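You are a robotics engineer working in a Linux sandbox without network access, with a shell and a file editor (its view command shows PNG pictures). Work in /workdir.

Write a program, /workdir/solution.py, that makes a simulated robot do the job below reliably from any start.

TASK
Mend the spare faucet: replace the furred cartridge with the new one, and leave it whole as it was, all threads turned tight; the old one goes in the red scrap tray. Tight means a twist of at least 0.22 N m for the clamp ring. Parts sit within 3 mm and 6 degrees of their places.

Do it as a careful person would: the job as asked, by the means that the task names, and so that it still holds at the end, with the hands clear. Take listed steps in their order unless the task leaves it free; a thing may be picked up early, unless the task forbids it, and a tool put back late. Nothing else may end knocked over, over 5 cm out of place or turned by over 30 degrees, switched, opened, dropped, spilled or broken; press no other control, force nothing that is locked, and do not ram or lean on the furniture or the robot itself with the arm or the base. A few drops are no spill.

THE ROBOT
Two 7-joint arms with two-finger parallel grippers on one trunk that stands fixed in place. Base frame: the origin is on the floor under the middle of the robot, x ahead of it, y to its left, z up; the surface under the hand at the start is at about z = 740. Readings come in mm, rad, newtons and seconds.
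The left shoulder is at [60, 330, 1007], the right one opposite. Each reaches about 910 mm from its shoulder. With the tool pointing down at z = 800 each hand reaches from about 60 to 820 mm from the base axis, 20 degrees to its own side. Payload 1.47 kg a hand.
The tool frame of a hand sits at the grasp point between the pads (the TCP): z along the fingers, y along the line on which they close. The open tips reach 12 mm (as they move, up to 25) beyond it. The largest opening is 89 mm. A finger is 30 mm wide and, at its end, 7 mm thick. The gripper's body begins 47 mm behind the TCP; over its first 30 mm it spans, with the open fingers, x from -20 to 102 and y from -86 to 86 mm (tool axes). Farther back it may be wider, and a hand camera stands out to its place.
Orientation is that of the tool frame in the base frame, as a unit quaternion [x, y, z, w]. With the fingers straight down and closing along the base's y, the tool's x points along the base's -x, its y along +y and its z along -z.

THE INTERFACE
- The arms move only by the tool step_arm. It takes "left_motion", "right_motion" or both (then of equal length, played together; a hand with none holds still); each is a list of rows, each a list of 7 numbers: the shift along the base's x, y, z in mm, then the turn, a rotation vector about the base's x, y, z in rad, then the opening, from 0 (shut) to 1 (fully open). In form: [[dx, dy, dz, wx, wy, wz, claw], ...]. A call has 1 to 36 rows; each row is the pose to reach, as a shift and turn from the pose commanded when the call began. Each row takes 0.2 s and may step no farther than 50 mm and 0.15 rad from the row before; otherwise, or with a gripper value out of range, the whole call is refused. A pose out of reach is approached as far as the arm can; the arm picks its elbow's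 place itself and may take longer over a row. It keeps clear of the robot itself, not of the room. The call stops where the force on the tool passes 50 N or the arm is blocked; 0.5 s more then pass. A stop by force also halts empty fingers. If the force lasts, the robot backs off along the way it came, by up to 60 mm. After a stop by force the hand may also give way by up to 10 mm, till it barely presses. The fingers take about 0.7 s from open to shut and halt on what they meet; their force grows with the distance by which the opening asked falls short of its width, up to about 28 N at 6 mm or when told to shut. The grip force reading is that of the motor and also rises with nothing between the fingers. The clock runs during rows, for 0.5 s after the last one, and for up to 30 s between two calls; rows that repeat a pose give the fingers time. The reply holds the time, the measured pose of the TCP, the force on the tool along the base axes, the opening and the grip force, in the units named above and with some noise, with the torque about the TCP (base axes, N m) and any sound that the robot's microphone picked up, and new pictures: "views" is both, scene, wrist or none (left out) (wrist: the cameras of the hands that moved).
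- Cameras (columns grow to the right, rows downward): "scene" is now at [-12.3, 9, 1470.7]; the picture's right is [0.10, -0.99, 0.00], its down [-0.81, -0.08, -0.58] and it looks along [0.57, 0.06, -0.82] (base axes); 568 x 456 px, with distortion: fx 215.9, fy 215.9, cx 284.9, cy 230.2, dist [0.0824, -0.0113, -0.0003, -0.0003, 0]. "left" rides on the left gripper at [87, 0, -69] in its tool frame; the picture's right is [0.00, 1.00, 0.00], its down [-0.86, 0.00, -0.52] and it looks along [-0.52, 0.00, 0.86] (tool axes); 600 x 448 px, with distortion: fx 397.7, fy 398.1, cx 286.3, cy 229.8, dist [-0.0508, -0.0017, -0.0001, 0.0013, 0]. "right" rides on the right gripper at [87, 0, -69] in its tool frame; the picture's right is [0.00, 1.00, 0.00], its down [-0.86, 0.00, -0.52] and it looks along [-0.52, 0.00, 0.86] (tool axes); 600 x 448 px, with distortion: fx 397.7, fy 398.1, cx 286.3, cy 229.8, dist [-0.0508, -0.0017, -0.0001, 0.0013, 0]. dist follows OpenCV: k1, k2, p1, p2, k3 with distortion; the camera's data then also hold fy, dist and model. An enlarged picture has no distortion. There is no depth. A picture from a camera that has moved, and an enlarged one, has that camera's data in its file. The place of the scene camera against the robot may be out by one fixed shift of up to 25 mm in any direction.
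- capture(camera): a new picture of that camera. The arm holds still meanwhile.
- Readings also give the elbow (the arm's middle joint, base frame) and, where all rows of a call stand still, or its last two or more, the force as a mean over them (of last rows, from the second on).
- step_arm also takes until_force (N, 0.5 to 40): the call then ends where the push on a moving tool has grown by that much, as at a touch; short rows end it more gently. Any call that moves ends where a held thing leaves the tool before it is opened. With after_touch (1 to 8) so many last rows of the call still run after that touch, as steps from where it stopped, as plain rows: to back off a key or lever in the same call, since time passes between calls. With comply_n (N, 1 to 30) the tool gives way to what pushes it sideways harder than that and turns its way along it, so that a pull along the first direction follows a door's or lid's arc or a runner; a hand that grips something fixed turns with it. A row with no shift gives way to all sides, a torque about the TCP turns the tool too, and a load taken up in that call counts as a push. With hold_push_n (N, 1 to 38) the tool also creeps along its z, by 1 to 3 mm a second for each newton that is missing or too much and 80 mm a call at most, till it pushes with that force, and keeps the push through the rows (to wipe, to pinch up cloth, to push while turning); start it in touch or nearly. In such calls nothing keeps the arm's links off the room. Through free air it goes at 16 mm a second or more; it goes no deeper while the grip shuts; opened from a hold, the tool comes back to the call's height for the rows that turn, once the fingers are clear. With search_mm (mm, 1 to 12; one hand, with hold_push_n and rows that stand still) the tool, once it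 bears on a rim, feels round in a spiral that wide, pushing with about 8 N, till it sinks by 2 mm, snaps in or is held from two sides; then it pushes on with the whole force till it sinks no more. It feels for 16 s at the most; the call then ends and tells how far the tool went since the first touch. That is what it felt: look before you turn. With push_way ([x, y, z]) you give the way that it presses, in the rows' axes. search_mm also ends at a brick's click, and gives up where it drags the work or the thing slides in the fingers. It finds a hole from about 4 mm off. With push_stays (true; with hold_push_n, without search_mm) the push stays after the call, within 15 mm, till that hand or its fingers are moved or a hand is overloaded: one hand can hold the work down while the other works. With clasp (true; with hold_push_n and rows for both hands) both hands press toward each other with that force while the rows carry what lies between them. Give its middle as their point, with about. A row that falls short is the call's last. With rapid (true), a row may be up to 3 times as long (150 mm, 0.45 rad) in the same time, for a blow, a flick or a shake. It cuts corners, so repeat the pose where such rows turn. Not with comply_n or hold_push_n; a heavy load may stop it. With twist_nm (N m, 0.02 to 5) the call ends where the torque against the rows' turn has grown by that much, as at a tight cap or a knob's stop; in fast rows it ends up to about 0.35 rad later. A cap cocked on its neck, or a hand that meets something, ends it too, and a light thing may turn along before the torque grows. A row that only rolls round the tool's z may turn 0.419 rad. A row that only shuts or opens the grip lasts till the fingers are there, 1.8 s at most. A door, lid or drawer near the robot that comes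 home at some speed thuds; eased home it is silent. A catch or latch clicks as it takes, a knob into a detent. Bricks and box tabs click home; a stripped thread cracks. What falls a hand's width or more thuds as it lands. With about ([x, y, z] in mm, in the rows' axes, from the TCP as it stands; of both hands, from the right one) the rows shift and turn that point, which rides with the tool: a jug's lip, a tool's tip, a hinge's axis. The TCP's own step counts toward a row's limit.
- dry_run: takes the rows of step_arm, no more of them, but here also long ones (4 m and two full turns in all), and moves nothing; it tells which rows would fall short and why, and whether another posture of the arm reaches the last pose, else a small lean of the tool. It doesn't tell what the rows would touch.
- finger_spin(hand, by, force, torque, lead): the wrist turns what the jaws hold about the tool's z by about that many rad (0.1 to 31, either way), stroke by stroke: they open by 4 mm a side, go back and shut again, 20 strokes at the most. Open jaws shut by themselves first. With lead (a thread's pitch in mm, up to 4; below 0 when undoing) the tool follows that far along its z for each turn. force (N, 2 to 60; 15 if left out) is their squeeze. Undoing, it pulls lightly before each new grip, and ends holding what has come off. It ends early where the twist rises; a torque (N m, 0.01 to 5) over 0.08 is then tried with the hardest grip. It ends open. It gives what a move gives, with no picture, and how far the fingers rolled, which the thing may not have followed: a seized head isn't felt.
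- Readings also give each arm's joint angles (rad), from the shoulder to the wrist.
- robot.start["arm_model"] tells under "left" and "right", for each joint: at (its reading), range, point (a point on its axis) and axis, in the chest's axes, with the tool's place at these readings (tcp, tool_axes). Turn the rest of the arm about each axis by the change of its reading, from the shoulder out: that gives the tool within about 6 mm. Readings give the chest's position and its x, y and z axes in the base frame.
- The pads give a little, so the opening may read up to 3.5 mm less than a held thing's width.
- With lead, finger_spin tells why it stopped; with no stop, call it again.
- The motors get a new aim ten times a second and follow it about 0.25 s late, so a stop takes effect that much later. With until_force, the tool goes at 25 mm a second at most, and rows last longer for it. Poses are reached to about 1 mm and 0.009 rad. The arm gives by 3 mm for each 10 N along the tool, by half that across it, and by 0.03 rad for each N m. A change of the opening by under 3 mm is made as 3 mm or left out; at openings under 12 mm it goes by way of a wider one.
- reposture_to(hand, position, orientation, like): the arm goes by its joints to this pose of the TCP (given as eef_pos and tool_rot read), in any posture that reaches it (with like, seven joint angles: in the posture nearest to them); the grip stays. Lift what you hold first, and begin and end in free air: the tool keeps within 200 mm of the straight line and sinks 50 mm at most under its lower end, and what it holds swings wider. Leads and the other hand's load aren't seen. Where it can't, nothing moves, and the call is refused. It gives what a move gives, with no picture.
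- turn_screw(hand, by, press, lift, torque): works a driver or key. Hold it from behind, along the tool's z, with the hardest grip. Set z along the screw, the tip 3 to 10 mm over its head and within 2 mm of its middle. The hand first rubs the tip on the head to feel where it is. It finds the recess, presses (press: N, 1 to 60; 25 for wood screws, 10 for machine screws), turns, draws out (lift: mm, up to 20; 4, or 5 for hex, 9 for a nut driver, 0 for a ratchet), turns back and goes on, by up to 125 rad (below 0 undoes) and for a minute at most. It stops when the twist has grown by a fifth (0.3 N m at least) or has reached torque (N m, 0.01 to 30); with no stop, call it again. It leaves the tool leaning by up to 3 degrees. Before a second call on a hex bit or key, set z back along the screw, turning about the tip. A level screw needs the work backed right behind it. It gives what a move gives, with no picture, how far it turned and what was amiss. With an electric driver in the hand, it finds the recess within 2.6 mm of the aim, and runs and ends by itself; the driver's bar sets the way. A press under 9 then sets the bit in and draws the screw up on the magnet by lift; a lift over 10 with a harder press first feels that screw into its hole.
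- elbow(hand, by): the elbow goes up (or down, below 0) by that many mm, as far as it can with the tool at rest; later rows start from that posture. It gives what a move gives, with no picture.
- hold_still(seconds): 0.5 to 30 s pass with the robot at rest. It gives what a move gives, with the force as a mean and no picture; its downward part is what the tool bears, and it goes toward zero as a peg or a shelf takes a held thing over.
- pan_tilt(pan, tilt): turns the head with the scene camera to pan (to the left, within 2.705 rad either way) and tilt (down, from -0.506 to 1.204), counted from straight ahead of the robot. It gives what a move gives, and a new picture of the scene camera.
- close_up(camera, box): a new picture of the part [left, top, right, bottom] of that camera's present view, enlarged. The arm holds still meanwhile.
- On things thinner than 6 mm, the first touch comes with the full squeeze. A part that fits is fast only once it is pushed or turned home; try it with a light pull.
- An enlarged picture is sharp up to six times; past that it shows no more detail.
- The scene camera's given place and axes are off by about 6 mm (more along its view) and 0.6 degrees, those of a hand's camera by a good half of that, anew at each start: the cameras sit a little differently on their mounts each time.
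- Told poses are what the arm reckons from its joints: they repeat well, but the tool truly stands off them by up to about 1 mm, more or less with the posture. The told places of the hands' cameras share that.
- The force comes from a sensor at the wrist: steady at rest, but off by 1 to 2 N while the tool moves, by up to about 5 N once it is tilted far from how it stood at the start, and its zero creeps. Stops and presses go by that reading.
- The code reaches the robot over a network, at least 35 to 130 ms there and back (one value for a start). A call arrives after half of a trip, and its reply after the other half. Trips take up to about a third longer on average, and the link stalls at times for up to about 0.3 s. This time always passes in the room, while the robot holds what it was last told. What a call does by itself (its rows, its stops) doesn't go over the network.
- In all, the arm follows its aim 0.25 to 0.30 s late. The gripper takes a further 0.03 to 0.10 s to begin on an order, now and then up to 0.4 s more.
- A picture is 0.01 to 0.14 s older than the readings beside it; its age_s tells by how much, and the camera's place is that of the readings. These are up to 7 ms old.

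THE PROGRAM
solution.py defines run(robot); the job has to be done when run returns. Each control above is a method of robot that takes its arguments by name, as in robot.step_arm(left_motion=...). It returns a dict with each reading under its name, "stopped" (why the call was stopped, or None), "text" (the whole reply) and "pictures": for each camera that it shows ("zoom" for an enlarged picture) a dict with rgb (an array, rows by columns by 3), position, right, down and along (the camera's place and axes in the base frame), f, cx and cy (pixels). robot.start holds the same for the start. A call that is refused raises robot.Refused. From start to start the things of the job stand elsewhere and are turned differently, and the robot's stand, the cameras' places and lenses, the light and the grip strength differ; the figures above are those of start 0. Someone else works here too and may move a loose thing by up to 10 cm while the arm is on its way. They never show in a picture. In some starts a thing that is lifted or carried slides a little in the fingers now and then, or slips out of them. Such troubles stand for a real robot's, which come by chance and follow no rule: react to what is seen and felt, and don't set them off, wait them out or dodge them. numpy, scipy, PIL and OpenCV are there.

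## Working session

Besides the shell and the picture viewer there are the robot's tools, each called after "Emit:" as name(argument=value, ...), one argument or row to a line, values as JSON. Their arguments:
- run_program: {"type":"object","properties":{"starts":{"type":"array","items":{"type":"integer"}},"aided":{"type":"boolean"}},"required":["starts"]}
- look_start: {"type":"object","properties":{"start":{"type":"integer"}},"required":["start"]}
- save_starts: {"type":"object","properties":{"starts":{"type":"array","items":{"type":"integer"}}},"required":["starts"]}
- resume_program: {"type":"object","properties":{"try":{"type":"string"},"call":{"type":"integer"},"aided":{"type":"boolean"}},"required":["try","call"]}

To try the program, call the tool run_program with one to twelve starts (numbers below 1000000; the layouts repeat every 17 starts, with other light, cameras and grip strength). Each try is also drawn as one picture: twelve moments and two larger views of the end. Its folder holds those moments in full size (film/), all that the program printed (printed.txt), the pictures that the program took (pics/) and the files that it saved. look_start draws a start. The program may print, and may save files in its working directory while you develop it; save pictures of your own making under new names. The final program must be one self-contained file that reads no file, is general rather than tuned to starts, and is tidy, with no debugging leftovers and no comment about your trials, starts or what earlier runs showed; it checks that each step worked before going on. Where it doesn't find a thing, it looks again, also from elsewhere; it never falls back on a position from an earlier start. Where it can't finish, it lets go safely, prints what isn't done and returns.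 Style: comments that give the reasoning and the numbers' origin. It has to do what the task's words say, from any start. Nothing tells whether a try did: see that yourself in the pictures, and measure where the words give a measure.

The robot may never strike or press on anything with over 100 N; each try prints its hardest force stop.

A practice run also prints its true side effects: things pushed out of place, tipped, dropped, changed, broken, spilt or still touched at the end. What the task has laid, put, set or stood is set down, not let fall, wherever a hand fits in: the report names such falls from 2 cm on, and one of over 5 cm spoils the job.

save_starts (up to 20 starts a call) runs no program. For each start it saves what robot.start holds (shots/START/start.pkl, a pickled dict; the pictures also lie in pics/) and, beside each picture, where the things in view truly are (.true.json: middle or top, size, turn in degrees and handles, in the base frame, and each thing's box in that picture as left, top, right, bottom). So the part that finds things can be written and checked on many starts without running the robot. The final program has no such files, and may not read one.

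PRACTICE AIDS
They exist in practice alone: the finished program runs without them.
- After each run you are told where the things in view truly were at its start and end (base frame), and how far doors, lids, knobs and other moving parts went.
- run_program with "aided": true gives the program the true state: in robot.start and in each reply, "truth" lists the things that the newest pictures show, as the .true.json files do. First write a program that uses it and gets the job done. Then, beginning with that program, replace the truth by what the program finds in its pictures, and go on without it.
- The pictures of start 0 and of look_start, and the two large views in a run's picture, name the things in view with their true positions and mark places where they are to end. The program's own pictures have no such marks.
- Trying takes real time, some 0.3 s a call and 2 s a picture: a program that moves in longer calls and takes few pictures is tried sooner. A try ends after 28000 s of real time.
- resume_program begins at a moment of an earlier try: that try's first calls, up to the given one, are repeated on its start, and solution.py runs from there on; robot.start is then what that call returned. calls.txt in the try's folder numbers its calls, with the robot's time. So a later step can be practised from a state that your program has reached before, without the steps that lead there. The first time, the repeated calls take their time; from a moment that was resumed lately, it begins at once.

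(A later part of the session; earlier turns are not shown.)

```bash
cd /workdir; cat src/a_head.py src/b_shape.py
```

```text
"""Replaces the cartridge of the spare faucet.

The right hand takes off lever, dome cover, clamp ring and furred cartridge and stands them on the
table, the left hand carries the furred cartridge to the red tray, and the right hand builds the
faucet up again round the new one.

Everything is found by laying line models of the things over the edges in the hand cameras'
pictures: before each grasp, again in the fingers, and once more in its seat. A part that was
moved or has slipped is searched for; if it no longer stands upright, it is passed from the right
hand to the left in such a way that the left can stand it up.

Lengths are in mm, angles in rad, forces in N.
"""
from contextlib import suppress
from dataclasses import dataclass, field
from functools import cached_property, lru_cache, partial
from itertools import product

import cv2
import numpy as np
from scipy.optimize import least_squares
from scipy.spatial import cKDTree
from scipy.spatial.transform import Rotation

X, Y, Z = AXES = np.eye(3)
DEG = np.pi / 180


class Setback(Exception):
    """A step failed in a way that another attempt can mend."""


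# ---------------------------------------------------------------------------------------- geometry

def turn(vector):
    """Rotation matrix of a rotation vector."""
    return Rotation.from_rotvec(vector).as_matrix()


def swing(a, b):
    """Rotation vector of the least turn that takes the unit vector a to b."""
    axis = np.cross(a, b)
    return axis * np.arctan2(np.linalg.norm(axis), np.dot(a, b)) / (np.linalg.norm(axis) + 1e-12)


def wrap(angle):
    return (angle + np.pi) % (2 * np.pi) - np.pi


def level(angle):
    """Level unit vectors at these angles from x."""
    return np.stack([np.cos(angle), np.sin(angle), 0 * angle], axis=-1)


def bearing(vector):
    return np.arctan2(vector[1], vector[0])


def apart(a, b):
    """Distance seen from above."""
    return np.linalg.norm(np.asarray(a)[..., :2] - np.asarray(b)[..., :2], axis=-1)


def spread(low, high, step):
    """Evenly spaced values from low to high, at most a step apart."""
    return np.linspace(low, high, int(np.ceil((high - low) / step)) + 1)


def grid(xs, ys, zs):
    return np.stack(np.meshgrid(xs, ys, zs, indexing="ij"), axis=-1).reshape(-1, 3).astype(float)


def disc(radius, step, heights=(0,)):
    """Shifts within a level disc, at each of some heights."""
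    shifts = grid(spread(-radius, radius, step), spread(-radius, radius, step), heights)
    return shifts[apart(shifts, (0, 0)) <= radius + step / 2]


class Pose:
    """A frame: its origin p and its axes, the columns of R."""

    def __init__(self, p=(0, 0, 0), R=AXES):
        self.p, self.R = np.array(p, float), np.array(R, float)

    def __call__(self, points):
        return np.asarray(points) @ self.R.T + self.p

    def __matmul__(self, other):
        return Pose(self(other.p), self.R @ other.R)

    @property
    def inverse(self):
        return Pose(-self.p @ self.R, self.R.T)

    @property
    def yaw(self):
        return bearing(self.R[:, 0])

    @property
    def tilt(self):
        return np.arccos(np.clip(self.R[2, 2], -1, 1))

    def at_height(self, z):
        return Pose((*self.p[:2], z), self.R)

    def moved(self, shift=(0, 0, 0), spin=(0, 0, 0), about=(0, 0, 0)):
        """Shifted along the outer frame's axes and turned about them, round a point of its own."""
        R = turn(spin) @ self.R
        return Pose(self(about) - R @ about + shift, R)


def facing(heading):
    """Tool axes with the fingers down and the camera looking along the heading."""
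    return turn(heading * Z) @ np.diag([-1.0, 1.0, -1.0])


def attitude(R):
    """Splits tool axes into a heading and the rotation vector that then tips the fingers from straight down."""
    tip = swing(-Z, R[:, 2])
    return bearing(-turn(-tip) @ R[:, 0]), tip


# ------------------------------------------------------------------------------------------ shapes

def box_surface(low, high, step=2.0):
    points = grid(*(spread(a, b, step) for a, b in zip(low, high)))
    return points[np.any((points == low) | (points == high), axis=1)]


def rectangle(x0, x1, y, z, corner=0):
    """The sides of a level rectangle, without its rounded corners; the one at x0 comes last."""
    return [((x0 + corner, -y, z), (x1 - corner, -y, z)), ((x0 + corner, y, z), (x1 - corner, y, z)),
            ((x1, corner - y, z), (x1, y - corner, z)), ((x0, corner - y, z), (x0, y - corner, z))]


@dataclass(eq=False)
class Shape:
    """Solids of revolution about z and boxes, with the lines that show on them."""

    sections: list = field(default_factory=list)   # closed outlines of (radius, height), anticlockwise
    circles: list = field(default_factory=list)    # (radius, height) of creases
    shoulders: list = field(default_factory=list)  # (radius, height, rounding): centre line of a rounded top edge
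    boxes: list = field(default_factory=list)      # opposite corners
    lines: list = field(default_factory=list)      # ends of straight edges
    dots: list = field(default_factory=list)       # (centre, radius) of level marks
    sheets: list = field(default_factory=list)     # two straight edges with a flat sheet between them

    def topped(self, other, height):
        """This shape with another one standing on its axis at that height."""
        up = height * Z
        return Shape(self.sections + [np.add(s, (0, height)) for s in other.sections],
                     self.circles + [(r, h + height) for r, h in other.circles],
                     self.shoulders + [(r, h + height, k) for r, h, k in other.shoulders],
                     self.boxes + [box + up for box in other.boxes],
                     self.lines + [line + up for line in other.lines],
                     self.dots + [(centre + up, r) for centre, r in other.dots])

    @property
    def round(self):
        return not self.lines

    def rims(self):
        """Each straight piece of the sections, as (radius, height) of both its ends."""
        return [ends for s in self.sections for ends in zip(np.array(s, float), np.roll(s, -1, axis=0))]

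    @cached_property
    def cloud(self):
        """Points of the surface, 2 mm apart."""
        points = [box_surface(*box) for box in self.boxes]
        points += [np.linspace(np.linspace(*a, 240), np.linspace(*b, 240), 160).reshape(-1, 3) for a, b in self.sheets]
        for a, b in self.rims():
            for r, h in np.linspace(a, b, int(np.linalg.norm(b - a) / 2) + 1, endpoint=False):
                points.append(r * level(spread(0, 2 * np.pi, 2 / max(r, 1))) + h * Z)
        return np.vstack(points)

    @cached_property
    def middle(self):
        return (self.cloud.min(axis=0) + self.cloud.max(axis=0)) / 2

    @cached_property
    def radius(self):
        return np.linalg.norm(self.cloud - self.middle, axis=1).max()

    @cached_property
    def raster(self):
        """The cross-section at 4 cells per mm, shrunk by 0.5 mm so that no line hides itself."""
        raster = np.zeros((640, 160), np.uint8)
        for section in self.sections:
            cv2.fillPoly(raster, [np.round(4 * np.add(section, (0, 2))).astype(np.int32)], 1)
        return cv2.erode(raster, np.ones((5, 5), np.uint8)) > 0

    def contains(self, points):
        rows = (4 * (points[..., 2] + 2) + 0.5).astype(int).clip(0, 639)
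        columns = (4 * np.hypot(points[..., 0], points[..., 1]) + 0.5).astype(int).clip(0, 159)
        inside = self.raster[rows, columns]
        for low, high in self.boxes:
            inside |= np.all((points > np.add(low, 0.5)) & (points < np.add(high, -0.5)), axis=-1)
        return inside

    def outline(self, eye, spacing):
        """Points and directions of the creases and contours that an eye at this place sees."""
        points, ways = [], []
        for centre, r in [(h * Z, r) for r, h in self.circles] + self.dots:
            angles = spread(0, 2 * np.pi, min(spacing / r, 0.8))[1:]
            points.append(r * level(angles) + centre)
            ways.append(level(angles + np.pi / 2))
        for r, h, rounding in self.shoulders:
            # A rounded edge shows a contour where its normal is square to the line of sight.
            out = level(spread(0, 2 * np.pi, spacing / (r + rounding))[1:])
            across, up = out @ eye - r, eye[2] - h
            rise = np.arctan2(up, across) - np.sign(up) * np.arccos(np.minimum(rounding / np.hypot(across, up), 1))
            rim = out * (r + rounding * np.cos(rise))[:, None] + np.outer(h + rounding * np.sin(rise), Z)
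            real = (rise > 0) & (rise < np.pi / 2)
            points.append(rim[real])
            ways.append((np.roll(rim, -1, axis=0) - np.roll(rim, 1, axis=0))[real])
        lines = list(self.lines)
        for (r, h0), (r1, h1) in self.rims():
            if r == r1 and h1 - h0 > 4 and np.hypot(*eye[:2]) > r:  # an outer wall is grazed on both sides
                for out in r * level(bearing(eye) + np.arccos(r / np.hypot(*eye[:2])) * np.array([-1, 1])):
                    lines.append((out + h0 * Z, out + h1 * Z))
        for a, b in lines:
            way = np.subtract(b, a)
            count = max(1, round(np.linalg.norm(way) / spacing))
            points.append(a + np.outer((np.arange(count) + 0.5) / count, way))
            ways.append(np.tile(way, (count, 1)))
        points, ways = np.vstack(points), np.vstack(ways)
        sight = (eye - points) / np.linalg.norm(eye - points, axis=1, keepdims=True)
        steps = np.r_[1:30:0.8, 30:130:2.0]
        seen = ~self.contains(points[:, None] + steps[:, None] * sight[:, None]).any(axis=1)
        return points[seen], ways[seen] / np.linalg.norm(ways[seen], axis=1, keepdims=True)


# The things' dimensions, measured in calibrated pictures. Each has its origin in the middle of its
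# foot; the faucet's spout and the lever's arm point along x.
BODY = Shape([[(0, 12), (30, 12), (30, 17), (27, 20), (27, 88), (20, 88), (20, 100), (19, 100), (19, 66), (0, 66)]],
             circles=[(30, 17), (27, 20), (27, 88), (20, 100), (19, 100)],
             boxes=[((-55, -70, 0), (125, 70, 11.8)), ((20, -10, 48), (112, 10, 76))],  # plate and spout
             lines=rectangle(-55, 125, 70, 12))
CARTRIDGE = Shape([[(0, 0), (16.5, 0), (17.5, 1), (17.5, 35), (12.5, 35), (12.5, 54.5), (11.5, 56), (6, 56), (6, 76),
                    (4.5, 78), (0, 78)]],
                  circles=[(17.5, 1), (17.5, 35), (12.5, 35), (12.5, 54.5), (11.5, 56), (6, 56), (6, 76), (4.5, 78)])
RING = Shape([[(20, 0), (23.5, 0), (23.5, 16), (13.1, 16), (13.1, 11), (20, 11)]],
             circles=[(23.5, 16), (13.1, 16), (13.1, 11), (23.5, 0), (20, 0)])
DOME = Shape([[(25, 0), (27, 0), (27, 20), (26.2, 24.2), (23.8, 27.8), (20.2, 30.2), (16, 31), (13.5, 31), (13.5, 27.5),
               (24.5, 21)]],
             circles=[(13.5, 31), (13.5, 27.5), (25, 0), (27, 0), (24.5, 21)], shoulders=[(16, 20, 11)])
LEVER = Shape([[(7.7, 0), (18, 0), (19, 1), (19, 26), (17, 28), (0, 28), (0, 20), (6.5, 20), (6.5, 2)]],
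              circles=[(17, 28), (19, 25.8), (19, 1), (18, 0), (7.7, 0)],
              boxes=[((15, -8.6, 18.4), (85, 8.6, 25.6))],
              lines=rectangle(18, 84.5, 8.5, 24.8)[:3] + rectangle(18, 84.5, 8.5, 19.2)[:3]
              + rectangle(18, 83, 6.8, 26)[:2]  # the arm's edges are rounded, so its flat top shows too
              + [((x, y, 19), (x, y, 25)) for x in (17.5, 84.5) for y in (-8.5, 8.5)],
              dots=[((0, 6, 28.2), 3), ((0, -6, 28.2), 3)])
TRAY = Shape(boxes=[((-67, -77, 0), (67, 77, 4)), ((-70, -80, 0), (-67, 80, 30)), ((67, -80, 0), (70, 80, 30)),
                    ((-70, -80, 0), (70, -77, 30)), ((-70, 77, 0), (70, 80, 30))],
             lines=rectangle(-70, 70, 80, 30, corner=14))
# The leaflet is an A3 card that leans back by 27 degrees; the frame of its print shows just over its foot.
FOOT, FRAME, HEAD = (((x, -210, z), (x, 210, z)) for x, z in ((0, 0), (6, 12), (135, 265)))
LEAFLET = Shape(lines=[FOOT, FRAME, HEAD, *zip(FOOT, HEAD)], sheets=[(FOOT, HEAD)])


def tip_reach(opening):
    """How far the finger tips stand beyond the TCP; measured by touch, as they shut along arcs."""
    return np.interp(opening, (0, 12, 26, 38, 46, 54, 70, 89), (24.3, 25.3, 25, 24.5, 23.4, 22.3, 18.7, 12.2))


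@lru_cache(maxsize=None)
def finger_cloud(opening):
    """Both fingers in the tool frame: 30 mm wide, 7 mm thick at the tip and thicker toward the knuckle."""
    x, out, back = box_surface((-15, 0, 0), (15, 8, 50)).T
    finger = np.c_[x, opening / 2 + out * (1 + back / 30), tip_reach(opening) - back]
    return np.vstack([finger, finger * (1, -1, 1)])


# The rest of the hand, from the robot's description: the two linkages, the body, then camera and wrist.
PALM = np.vstack([box_surface((-16, 30, -77), (16, 86, -30), 6), box_surface((-16, -86, -77), (16, -30, -30), 6),
                  box_surface((-20, -60, -77), (102, 60, -47), 6), box_surface((-45, -50, -200), (110, 50, -77), 8)])
```

```bash
cd /workdir; cat src/d_view.py src/e_hand.py
```

```text
# ------------------------------------------------------------------------------------------ vision

SUNK = 8  # mm by which a line may seem to lie behind a known thing and still show, as where a part rests on it


class View:
    """A picture with its camera and its edges."""

    def __init__(self, picture, correction=Pose()):
        self.rgb = np.ascontiguousarray(picture["rgb"])
        self.size = np.array(self.rgb.shape[1::-1])
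        self.told = Pose(picture["position"], np.column_stack([picture[k] for k in ("right", "down", "along")]))
        self.camera = self.told @ correction
        self.f = np.array([picture["f"], picture.get("fy", picture["f"])])
        self.centre = np.array([picture["cx"], picture["cy"]])
        self.dist = np.array(picture.get("dist", np.zeros(5)), float)
        self.depth = np.full(self.size[::-1] // 4 + 1, 1e4, np.float32)  # of known things, per 4 x 4 pixels
        smooth = cv2.GaussianBlur(self.rgb.astype(np.float32), (0, 0), 1.0)
        gx, gy = (cv2.Sobel(smooth, cv2.CV_32F, *order, scale=1 / 8) for order in ((1, 0), (0, 1)))
        # Edge power, and edge direction as a doubled angle, since chrome may be lighter or darker than its ground.
        self.edges = np.dstack([(gx * gx + gy * gy).mean(2), (gx * gx - gy * gy).mean(2), (2 * gx * gy).mean(2)])
        # Most of a picture is smooth, so its median power is that of the grain.
        self.grain = 4 * max(float(np.median(self.edges[..., 0])), 0.1)
        self.fields = {}

    def project(self, points):
        return self.pixels(self.camera.inverse(points))

    def pixels(self, local):
        """Where points that are given in the camera's frame show."""
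        xy = local[..., :2] / np.maximum(local[..., 2:], 1)
        if self.dist.any():
            k1, k2, p1, p2, k3 = self.dist.astype(xy.dtype)
            x, y = np.moveaxis(xy.clip(-1.6, 1.6), -1, 0)
            r2 = x * x + y * y
            radial = 1 + r2 * (k1 + r2 * (k2 + r2 * k3))
            xy = np.stack([x * radial + 2 * p1 * x * y + p2 * (r2 + 2 * x * x),
                           y * radial + p1 * (r2 + 2 * y * y) + 2 * p2 * x * y], axis=-1)
        return xy * self.f.astype(xy.dtype) + self.centre.astype(xy.dtype)

    def sample(self, image, points):
        """The values of an image of this view at a 2-D array of points."""
        return cv2.remap(image, self.project(points).astype(np.float32), None, cv2.INTER_LINEAR)

    def scale(self, point):
        """Pixels per mm at this place."""
        return self.f[0] / max(self.camera.inverse(point)[2], 1)

    def cells(self, points):
        """Which points lie in the picture, with their depth cells and their depths."""
        pixels = self.project(points)
        inside = np.all((pixels > 2) & (pixels < self.size - 3), axis=1)
        return inside, tuple((pixels[inside] / 4).astype(int).T[::-1]), self.camera.inverse(points[inside])[:, 2]

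    def hide(self, cloud):
        """Notes a known thing, so that no lines are expected behind it."""
        inside, cells, depths = self.cells(cloud)
        if inside.any():
            depth = np.full_like(self.depth, 1e4)
            np.minimum.at(depth, cells, depths)
            gap = 2 * int(0.3 * self.f[0] / depths.min() + 0.7) + 1  # closes the 2 mm between the points
            self.depth = np.minimum(self.depth, cv2.erode(depth, np.ones((gap, gap), np.uint8)))

    def shows(self, points):
        """The indices of those points that lie in the picture and not behind a known thing."""
        inside, cells, depths = self.cells(points)
        return np.flatnonzero(inside)[depths < self.depth[cells] + SUNK]

    def trace(self, shape, pose, spacing):
        """The shape's lines that face the camera: points in its own frame, their pixels, and the normals there."""
        points, ways = shape.outline(pose.inverse(self.camera.p), spacing)
        pixels = self.project(pose(points))
        along = self.project(pose(points + 0.1 * ways)) - pixels
        return points, pixels, along[:, ::-1] * (1, -1) / (np.linalg.norm(along, axis=1, keepdims=True) + 1e-9)

    def field(self, blur):
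        """Edge directions, all clear edges counting the same, spread over so many pixels; then the depth."""
        blur = max(round(2 * blur), 1) / 2
        if blur not in self.fields:
            power = self.edges[..., :1]
            # Less the power round about, sharp lines are left; soft shadows and reflections drop out.
            sharp = np.maximum(1 - 0.7 * cv2.GaussianBlur(power, (0, 0), 3)[..., None] / (power + 1e-6), 0)
            ways = cv2.GaussianBlur(self.edges[..., 1:] * sharp / (power + self.grain), (0, 0), blur)
            self.fields[blur] = np.dstack([ways, self.depth.repeat(4, 0).repeat(4, 1)[:len(ways), :ways.shape[1]]])
        return self.fields[blur]

    def match(self, pixels, normals, reach):
        """For each point of a line, the offset in pixels to the best edge within reach, and that edge's clarity."""
        steps = np.arange(-np.ceil(reach) - 1, np.ceil(reach) + 1.1, 0.5)
        spots = (pixels[:, None] + steps[:, None] * normals[:, None]).astype(np.float32)
        power, cos2, sin2 = np.moveaxis(cv2.remap(self.edges, spots, None, cv2.INTER_CUBIC), -1, 0)
        nx, ny = normals.T[..., None]
        across = cos2 * (nx * nx - ny * ny) + sin2 * 2 * nx * ny
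        before, here, after, power = across[:, :-2], across[:, 1:-1], across[:, 2:], np.abs(power[:, 1:-1])
        clarity = np.where((here > before) & (here >= after) & (here > 0.6 * power), here / (power + self.grain), 0)
        offset = steps[1:-1] + 0.25 * (before - after) / np.minimum(before - 2 * here + after, -1e-9)
        best = np.argmax(clarity * np.maximum(here, 0) ** 0.15 * np.exp(-(steps[1:-1] / reach) ** 2), axis=1)
        rows = np.arange(len(pixels))
        return offset[rows, best].clip(steps[0], steps[-1]), clarity[rows, best]

    def share_of(self, hue, shape, pose):
        """How much of the shape's picture has this hue, or for None any strong colour."""
        points = pose(shape.cloud[::7])
        shown = points[self.shows(points)]
        return coloured(self.sample(self.rgb, shown[None]), hue).mean() if len(shown) else 0.0


def coloured(rgb, hue):
    """Where a picture is strongly coloured, within 6 of this hue (of 180), or in any hue for None."""
    h, s, v = np.moveaxis(cv2.cvtColor(rgb, cv2.COLOR_RGB2HSV).astype(int), -1, 0)
    strong = (s > 110) & (v > 25)  # table, plate and chrome stay below this under any light
    return strong if hue is None else strong & (np.abs((h - hue + 90) % 180 - 90) <= 6)


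def says(pixels, normals, cell):
    """Each point's direction, as a doubled angle, and its say in the judging of a pose.

    Lines that fall together in a cell of so many pixels count once, and all directions have an
    equal say; else any long straight edge would pass for a slim shape.
    """
    nx, ny = normals.T
    ways = np.c_[nx * nx - ny * ny, 2 * nx * ny]
    single = np.unique(pixels // cell, axis=0, return_index=True)[1]
    say = np.zeros(len(ways))
    say[single] = 1 / (np.maximum(ways[single] @ ways[single].T, 0) ** 4).sum(axis=1).clip(2)
    return ways, say


def scan(view, shape, pose, shifts, pitch):
    """How well the shape's lines lie on edges for each of these shifts, which are a pitch apart."""
    points, pixels, normals = view.trace(shape, pose, max(1.5, 0.7 * pitch))
    blur = min(0.55 * pitch * view.scale(pose(shape.middle)), 20)
    ways, say = says(pixels, normals, 2 * blur)
    local = np.float32(view.camera.inverse(pose(points[say > 0]))) + np.float32(shifts @ view.camera.R)[:, None]
    found = cv2.remap(view.field(blur), view.pixels(local), None, cv2.INTER_NEAREST if blur > 2 else cv2.INTER_LINEAR)
    weights = np.float32(ways * say[:, None])[say > 0]
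    agreement = found[..., 0] * weights[:, 0] + found[..., 1] * weights[:, 1]
    return (agreement * (local[..., 2] < found[..., 2] + SUNK)).sum(axis=1) / np.linalg.norm(say)


@dataclass
class Sighting:
    pose: Pose
    quality: float = 0.0  # the share of the expected lines that lie on an edge
    count: int = 0        # points on those lines

    @property
    def weight(self):
        """Evidence beyond what clutter gives by chance, which is about a fifth of the lines."""
        return (self.quality - 0.2) * np.sqrt(self.count)


def fit(view, shape, pose, shifts, spins):
    """Pulls the shape's lines onto the edges, moving it only along and about the given axes."""
    shifts, spins = np.reshape(shifts, (-1, 3)), np.reshape(spins, (-1, 3)) / 30  # a unit moves a rim by about 1 mm
    units = np.eye(len(shifts) + len(spins))

    def changed(step):
        return pose.moved(step[:len(shifts)] @ shifts, step[len(shifts):] @ spins, shape.middle)

    for reach in (2.0, 2.0, 1.4, 1.0, 0.7, 0.5):
        lines = view.trace(shape, pose, 1.5)
        shown = view.shows(pose(lines[0]))
        if len(shown) < 30:
            return Sighting(pose)
        points, pixels, normals = (values[shown] for values in lines)
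        scale = view.scale(pose(shape.middle))
        offsets, clarity = view.match(pixels, normals, max(reach * scale, 1.5))
        slopes = np.transpose([((view.project(changed(0.1 * unit)(points)) - pixels) * normals).sum(1) for unit in units])
        slopes, misses, step = 10 * slopes / scale, offsets / scale, np.zeros(len(units))
        for _ in range(6):  # least squares that gives up on points which don't agree with the rest
            trust = clarity / (1 + ((misses - slopes @ step) / (0.4 * reach)) ** 2) ** 2
            step = np.linalg.solve(slopes.T * trust @ slopes + 0.2 * units, slopes.T * trust @ misses)
        pose = changed(step)
    on_edge = np.exp(-((misses - slopes @ step) / max(0.35, 0.8 / scale)) ** 4)
    say = says(pixels, normals, scale)[1]
    return Sighting(pose, float(np.average(clarity * on_edge, weights=say)), np.count_nonzero(say))


def peaks(view, shape, poses, shifts, pitch, count):
    """The best few of these poses and shifts, no two of them in the same place."""
    scores = np.array([scan(view, shape, pose, shifts, pitch) for pose in poses])
    found = []
    while len(found) < count and scores.max() > 0:
        which, where = np.unravel_index(scores.argmax(), scores.shape)
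        found.append(poses[which].moved(shifts[where]))
        scores[:, np.linalg.norm(shifts - shifts[where], axis=1) < 2.5 * pitch] = 0
    return found


def settle(view, shape, poses, side, depth, spins):
    """Turns the best of some rough poses into a sighting.

    They may be out by so much across and along the view; with no depth given, they keep their height.
    """
    sight = poses[0](shape.middle) - view.camera.p
    frame = turn(swing(-Z, sight / np.linalg.norm(sight))) if depth else AXES
    for pitch, side, depth in ((2.0, side, depth), (0.8, 2.4, min(depth, 6))):
        across = spread(-side, side, pitch)
        shifts = grid(across, across, spread(-depth, depth, 3 * pitch)) @ frame.T
        if not shape.round:
            poses = [pose.moved(spin=a * pitch / shape.radius * Z, about=shape.middle)
                     for pose in poses for a in (-2, 0, 2)]
        poses = peaks(view, shape, poses, shifts, pitch, 1) or poses[:1]
    return fit(view, shape, poses[0], AXES if depth else (X, Y), spins)


def camera_correction(views, poses, height):
    """How the camera truly sits against its told place, from one thing seen from several sides.

    The thing stands still at a known height, so the right correction is the one under which all
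    sightings agree. Returns the correction and the misfit that is left, in mm.
    """
    seen = [view.camera.inverse @ pose for view, pose in zip(views, poses)]

    def misfit(guess):
        placed = [view.told @ Pose(guess[:3], turn(guess[3:])) @ pose for view, pose in zip(views, seen)]
        spots = np.array([pose.p for pose in placed])
        yaws = np.array([wrap(pose.yaw - placed[0].yaw) for pose in placed])
        # Scaled by what to expect: 0.4 mm and 0.3 degrees of a sighting, 3 mm and 0.3 degrees of the mount.
        return np.r_[(spots - (*spots.mean(axis=0)[:2], height)).ravel() / 0.4, (yaws - yaws.mean()) / (0.3 * DEG),
                     guess[:3] / 3, guess[3:] / (0.3 * DEG)]

    best = least_squares(misfit, np.zeros(6), x_scale=[1] * 3 + [0.005] * 3)
    return Pose(best.x[:3], turn(best.x[3:])), 0.4 * np.sqrt(np.mean(best.fun[:3 * len(views)] ** 2))



# ------------------------------------------------------------------------------------------ things

ON_FOOT, ON_TOP, ON_SIDE = AXES, turn(np.pi * X), turn(np.pi / 2 * Y)
# On its side, the lever's arm slopes down from the 19 mm hub to its 9 mm half width in 85 mm: by 7 degrees.
LEVER_RESTS = (ON_FOOT, ON_TOP) + tuple(turn(7 * DEG * Y) @ turn(side * np.pi / 2 * X) for side in (-1, 1))
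RED, BRASS, BLUE = 2, 16, 112  # hues, of 180


@dataclass(eq=False)
class Thing:
    name: str
    shape: Shape
    hue: int = None          # None for grey things and chrome
    rests: tuple = (ON_FOOT,)  # the ways in which it can lie on a table
    pose: Pose = None        # where it was last seen, if it should still be there
    spot: np.ndarray = None  # where to begin a search for it

    @property
    def focus(self):
        """The middle, in its own frame, and the radius of what a close look has to show."""
        return self.shape.middle, self.shape.radius + 12

    def resting(self, R, spot):
        """Its pose with these axes, its middle over a spot and its lowest point on it."""
        return Pose(spot - (*(R @ self.shape.middle)[:2], (self.shape.cloud @ R[2]).min()), R)

    def turned(self, pose, pitch):
        """A pose in all the ways that it can face, with its far end going round in steps of about a pitch."""
        if self.shape.round and abs(pose.R[2, 2]) > 0.99:
            return [pose]
        return [pose.moved(spin=angle * Z, about=self.shape.middle)
                for angle in spread(0, 2 * np.pi, 1.3 * pitch / self.shape.radius)[1:]]

    def has_colour(self, view, pose):
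        # Over half of a coloured thing's picture has its hue; chrome mirrors a little of the colours round it.
        share = view.share_of(self.hue, self.shape, pose)
        return share < 0.3 if self.hue is None else share > 0.25

    def is_in(self, view, sighting):
        """True sightings weigh from 4 up, chance ones seldom over 2.5."""
        return sighting.weight > 3.2 and self.has_colour(view, sighting.pose)


class Faucet(Thing):
    """The body with those parts that are known to be home."""

    def build(self, parts):
        self.parts, self.shape = list(parts), BODY
        for part in parts:
            self.shape = self.shape.topped(part.shape, part.seat)
            part.pose = None

    @property
    def focus(self):
        return (self.shape.cloud[:, 2].max() - 20) * Z, 55

    def has_colour(self, view, pose):
        return True

    def seats(self, part):
        """Whether a part is down on its seat, be it fastened or not."""
        off = self.pose.moved(part.seat * Z).inverse @ part.pose
        return apart(off.p, (0, 0)) < 5 and abs(off.p[2]) < part.proud + 3 and off.tilt < 10 * DEG


@dataclass(eq=False)
class Part(Thing):
    width: float = 0     # between the fingers, in the grasp by which it is mounted
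    tips: float = 2      # height of the finger tips over its foot in that grasp
    handles: list = ()   # where else it can be held; the first of them leaves room for that grasp
    seat: float = 0      # height of its foot over the faucet's, when it is home
    proud: float = 0     # how far over that it comes to rest before it is fastened
    pitch: float = 0     # of its thread, if it has one
    press: float = None  # the opening at which the finger tips press it home, if it snaps on

    def grasp(self, heading=0.0):
        """The tool's pose in the part's frame for the grasp by which it is mounted."""
        return Pose((self.tips + tip_reach(self.width)) * Z, facing(heading))

    def aim(self, R):
        """The best heading for taking it, if it matters: the camera has to be out of the way of what follows."""
        if self.shape.round:
            return bearing(R[:, 2]) if abs(R[2, 2]) < 0.75 else None
        return bearing(R[:, 0] if R[2, 2] > 0.75 else -R[:, 0])

    def levelled(self, R):
        """These axes tipped into the nearest way of resting."""
        ups = [rest[2] for rest in self.rests]
        if self.shape.round:
            ups = [np.hypot(*up[:2]) * level(bearing(R[2])) + up[2] * Z for up in ups]
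        return turn(swing(R @ max(ups, key=lambda up: up @ R[2]), Z)) @ R

    def tipped(self, pose, most, step):
        """A pose with those that lean from it by up to so many degrees."""
        leans = spread(-most, most, step)
        return [pose.moved(spin=spin * DEG, about=self.shape.middle)
                for spin in grid(leans, leans, [0]) if np.linalg.norm(spin) <= 1.15 * most]

    def grasps(self, usual):
        """Tool poses that take it as it lies, each with the width between the fingers and a cost."""
        cloud, aim = self.pose(self.shape.cloud), self.aim(self.pose.R)
        # The tips go well past a handle, which leaves some hold if the part slides; the fingers are 71 mm long.
        deepest = max(cloud[:, 2].min() + 1, cloud[:, 2].max() - 65)
        points = [((x, y, max(z - 12, deepest)), 200 if k else 100)
                  for k, (x, y, z) in enumerate(self.pose(self.handles))]
        if self.pose.R[2, 2] > 0.75:
            points.append((self.pose(self.tips * Z), 0))
        for (point, cost), off in product(points, spread(-180, 180, 15 if aim is None else 90)[1:] * DEG):
            upright = Pose(point, facing(off + (usual if aim is None else aim)))
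            x, y, z = upright.inverse(cloud).T
            between = y[(np.abs(x) < 15) & (z < 0)]
            width, crosswise = np.ptp(between), aim is not None and abs(np.sin(off)) > 0.5
            for lean in spread(-36, 36, 18) * DEG if width < 89 - 10 else ():
                # A leaning finger dips a corner, 15 mm from its middle.
                tips = upright @ Pose((0, between.min() + width / 2, -15 * abs(np.sin(lean))), turn(lean * Y))
                yield tips @ Pose(-tip_reach(width) * Z), width, cost + 150 * crosswise + 15 * abs(off) + 220 * abs(lean)


# ------------------------------------------------------------------------------------------- hands

POSTURE = [0.0, -0.65, -0.3, 2.2, -0.2, 1.55, -1.8]  # of an arm at home, with the elbow up


class Link:
    """The robot, with its latest readings."""

    def __init__(self, robot):
        self.robot, self.now = robot, robot.start
        self.snapped = False

    def __call__(self, control, **arguments):
        try:
            reply = getattr(self.robot, control)(**arguments)
        except self.robot.Refused as refusal:
            raise Setback(f"the robot refused: {refusal}") from refusal
        if "left_eef_pos" in reply:
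            self.now = reply
        self.snapped |= any(line.startswith("heard") and "snap" in line for line in reply["text"].splitlines())
        return reply


class Hand:
    def __init__(self, link, side):
        self.link, self.side = link, side
        self.sign = 1 if side == "left" else -1
        self.shoulder = np.add(link.now["chest position"], link.now["arm_model"][side]["point"][0])
        self.usual = self.sign * np.pi / 2  # a heading with the wrist well within its range
        self.home = Pose(self.shoulder + (270, self.sign * 150, 75), facing(self.usual))  # out of the head's view
        self.claw, self.spare = 1.0, 0  # the opening asked for, and by how much there is room to open from a grip
        self.part, self.held = None, None  # what it holds, and that part's pose in the tool frame
        self.lens = View(link.now["pictures"][side])
        self.mount = self.pose.inverse @ self.lens.camera
        self.correction = Pose()
        self.doubt = 10.0  # mm by which the camera's told place may be out, until it is calibrated

    def reading(self, name):
        return self.link.now[f"{self.side}_{name}"]

    @property
    def pose(self):
        return Pose(self.reading("eef_pos"), Rotation.from_quat(self.reading("tool_rot")).as_matrix())

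    @property
    def opening(self):
        return self.reading("gripper_width")

    @property
    def wrist(self):
        return self.reading("joint angles")[6]

    @property
    def heading(self):
        """Counted through whole turns: the last joint reads about -2.5 rad at heading 0."""
        rough = self.sign * (self.wrist + 2.5)
        return rough + wrap(attitude(self.pose.R)[0] - rough)

    def wound(self, heading):
        """This heading as the wrist would take it: within half a turn of the middle of its range."""
        return self.sign * 2.5 + wrap(heading - self.sign * 2.5)

    def strain(self, pose):
        """How far the last joint would be from its middle; with the fingers level it reads 1 rad less."""
        heading, tip = attitude(pose.R)
        return abs(self.sign * self.wound(heading) - 2.5 - max(self.sign * -tip[0], 0) / (np.pi / 2))

    def overreach(self, point, fingers=-Z):
        """How far out of reach a point is. The wrist is 247 behind the TCP and 76 aside; the arm is 648 long."""
        arm = point - 247 * fingers - self.shoulder
        return apart(arm, (0, 0)) - 76 - np.sqrt(np.maximum(635 ** 2 - arm[..., 2] ** 2, 0))

    def reaches(self, pose):
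        """The last joint's range is 3.05 rad either way; the rest of it is left for the arm's own posture."""
        return self.overreach(pose.p, pose.R[:, 2]) < 0 and self.strain(pose) < 2.65

    def drawn_in(self, pose):
        """A pose, moved toward the shoulder at its height if it is out of reach."""
        return pose.moved(-max(self.overreach(pose.p, pose.R[:, 2]), 0) * level(bearing(pose.p - self.shoulder)))

    def cloud(self, *openings):
        """Points of the hand in the tool frame, with the fingers at each of these openings."""
        return np.vstack([finger_cloud(round(opening))[::3] for opening in openings] + [PALM])

    def path(self, goal, step):
        """Poses on the straight way to the goal, as far as in reach, with the wrist going round the way it can."""
        start = self.pose
        (heading, tip), (_, first_tip) = attitude(goal.R), attitude(start.R)
        first, last = self.heading, self.wound(heading)
        angle = abs(last - first) + np.linalg.norm(tip - first_tip)
        count = int(max(np.linalg.norm(goal.p - start.p) / step, angle / 0.14)) + 1  # a row may turn by 0.15
        return [self.drawn_in(Pose(start.p + s * (goal.p - start.p),
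                                   turn(first_tip + s * (tip - first_tip)) @ facing(first + s * (last - first))))
                for s in np.arange(1, count + 1) / count]

    def play(self, steps, **options):
        """Runs rows of shift and turn. Tells whether one of the options' stops ended them."""
        rows = [[*map(float, step), self.claw] for step in steps]
        stopped = self.link("step_arm", **{self.side + "_motion": rows}, **options)["stopped"] or ""
        if self.part and ("left the tool" in stopped or self.opening < 2):
            part, self.part = self.part, None
            part.spot = (self.pose @ self.held)(part.shape.middle)
            raise Setback(f"the {part.name} slipped out of the fingers")
        if stopped and not options:
            raise Setback(f"the {self.side} hand was stopped: {stopped}")
        return bool(stopped)

    def move(self, goal, step=40, **options):
        """Goes straight to a pose, in rows of so many mm. Tells whether one of the options' stops ended it."""
        for _ in range(8):
            start, poses = self.pose, self.path(goal, step)
            count = 20 if abs(self.wound(attitude(goal.R)[0]) - self.heading) > 1.5 else 36  # under half a turn a call
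            if self.play([np.r_[pose.p - start.p, Rotation.from_matrix(pose.R @ start.R.T).as_rotvec()]
                          for pose in poses[:count]], **options):
                return True
            # Rows count from the pose last asked for, which lies deeper after pressing: what is left is made up for.
            if len(poses) <= count and np.linalg.norm(self.pose.p - poses[-1].p) < 3:
                return False
        raise Setback(f"the {self.side} arm falls short")

    def feel(self, goal):
        """Goes to a pose until something is touched. A stop takes 0.25 s, which at 10 mm/s adds about 8 N."""
        return self.move(goal, 2, until_force=3.5)

    def back_off(self):
        self.move(self.pose @ Pose(-60 * Z), 5, until_force=20)

    def straighten(self):
        """Over many moves the elbow drifts outward, toward a posture in which the first joint runs out."""
        if abs(self.reading("joint angles")[2] - POSTURE[2]) > 0.35:
            self.link("reposture_to", hand=self.side, position=self.reading("eef_pos"),
                      orientation=self.reading("tool_rot"), like=POSTURE)

    def spin(self, angle, rise=0.0, step=0.4, **options):
        """Rolls about the upright, anticlockwise from above."""
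        count = int(abs(angle) / step) + 1
        return self.play([(0, 0, rise * s, 0, 0, angle * s) for s in np.arange(1, count + 1) / count], **options)

    def open(self, opening):
        self.part, self.claw = None, float(min(opening / 89, 1))
        self.play(np.zeros((2, 6)))

    def grip(self, width):
        self.claw = 0.0
        self.play(np.zeros((3, 6)))
        if not max(width - 6, 2) < self.opening < width + 3:  # the pads give by up to 3.5 mm
            raise Setback(f"the fingers shut to {self.opening:.0f} mm instead of {width:.0f}")

    def look(self, point, radius):
        """An enlarged picture of a ball round this point, with the fingers noted."""
        self.lens.camera = self.pose @ self.mount
        half = max(radius * self.lens.scale(point), 38) * np.array([4 / 3, 1])  # sharp up to six times
        half = np.minimum(half, self.lens.size / 2)
        centre = self.lens.project(point).clip(half, self.lens.size - half)
        box = [int(round(edge)) for edge in (*(centre - half), *(centre + half))]
        view = View(self.link("close_up", camera=self.side, box=box)["pictures"]["zoom"], self.correction)
        view.hide(self.pose(finger_cloud(round(self.opening))))
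        return view
```

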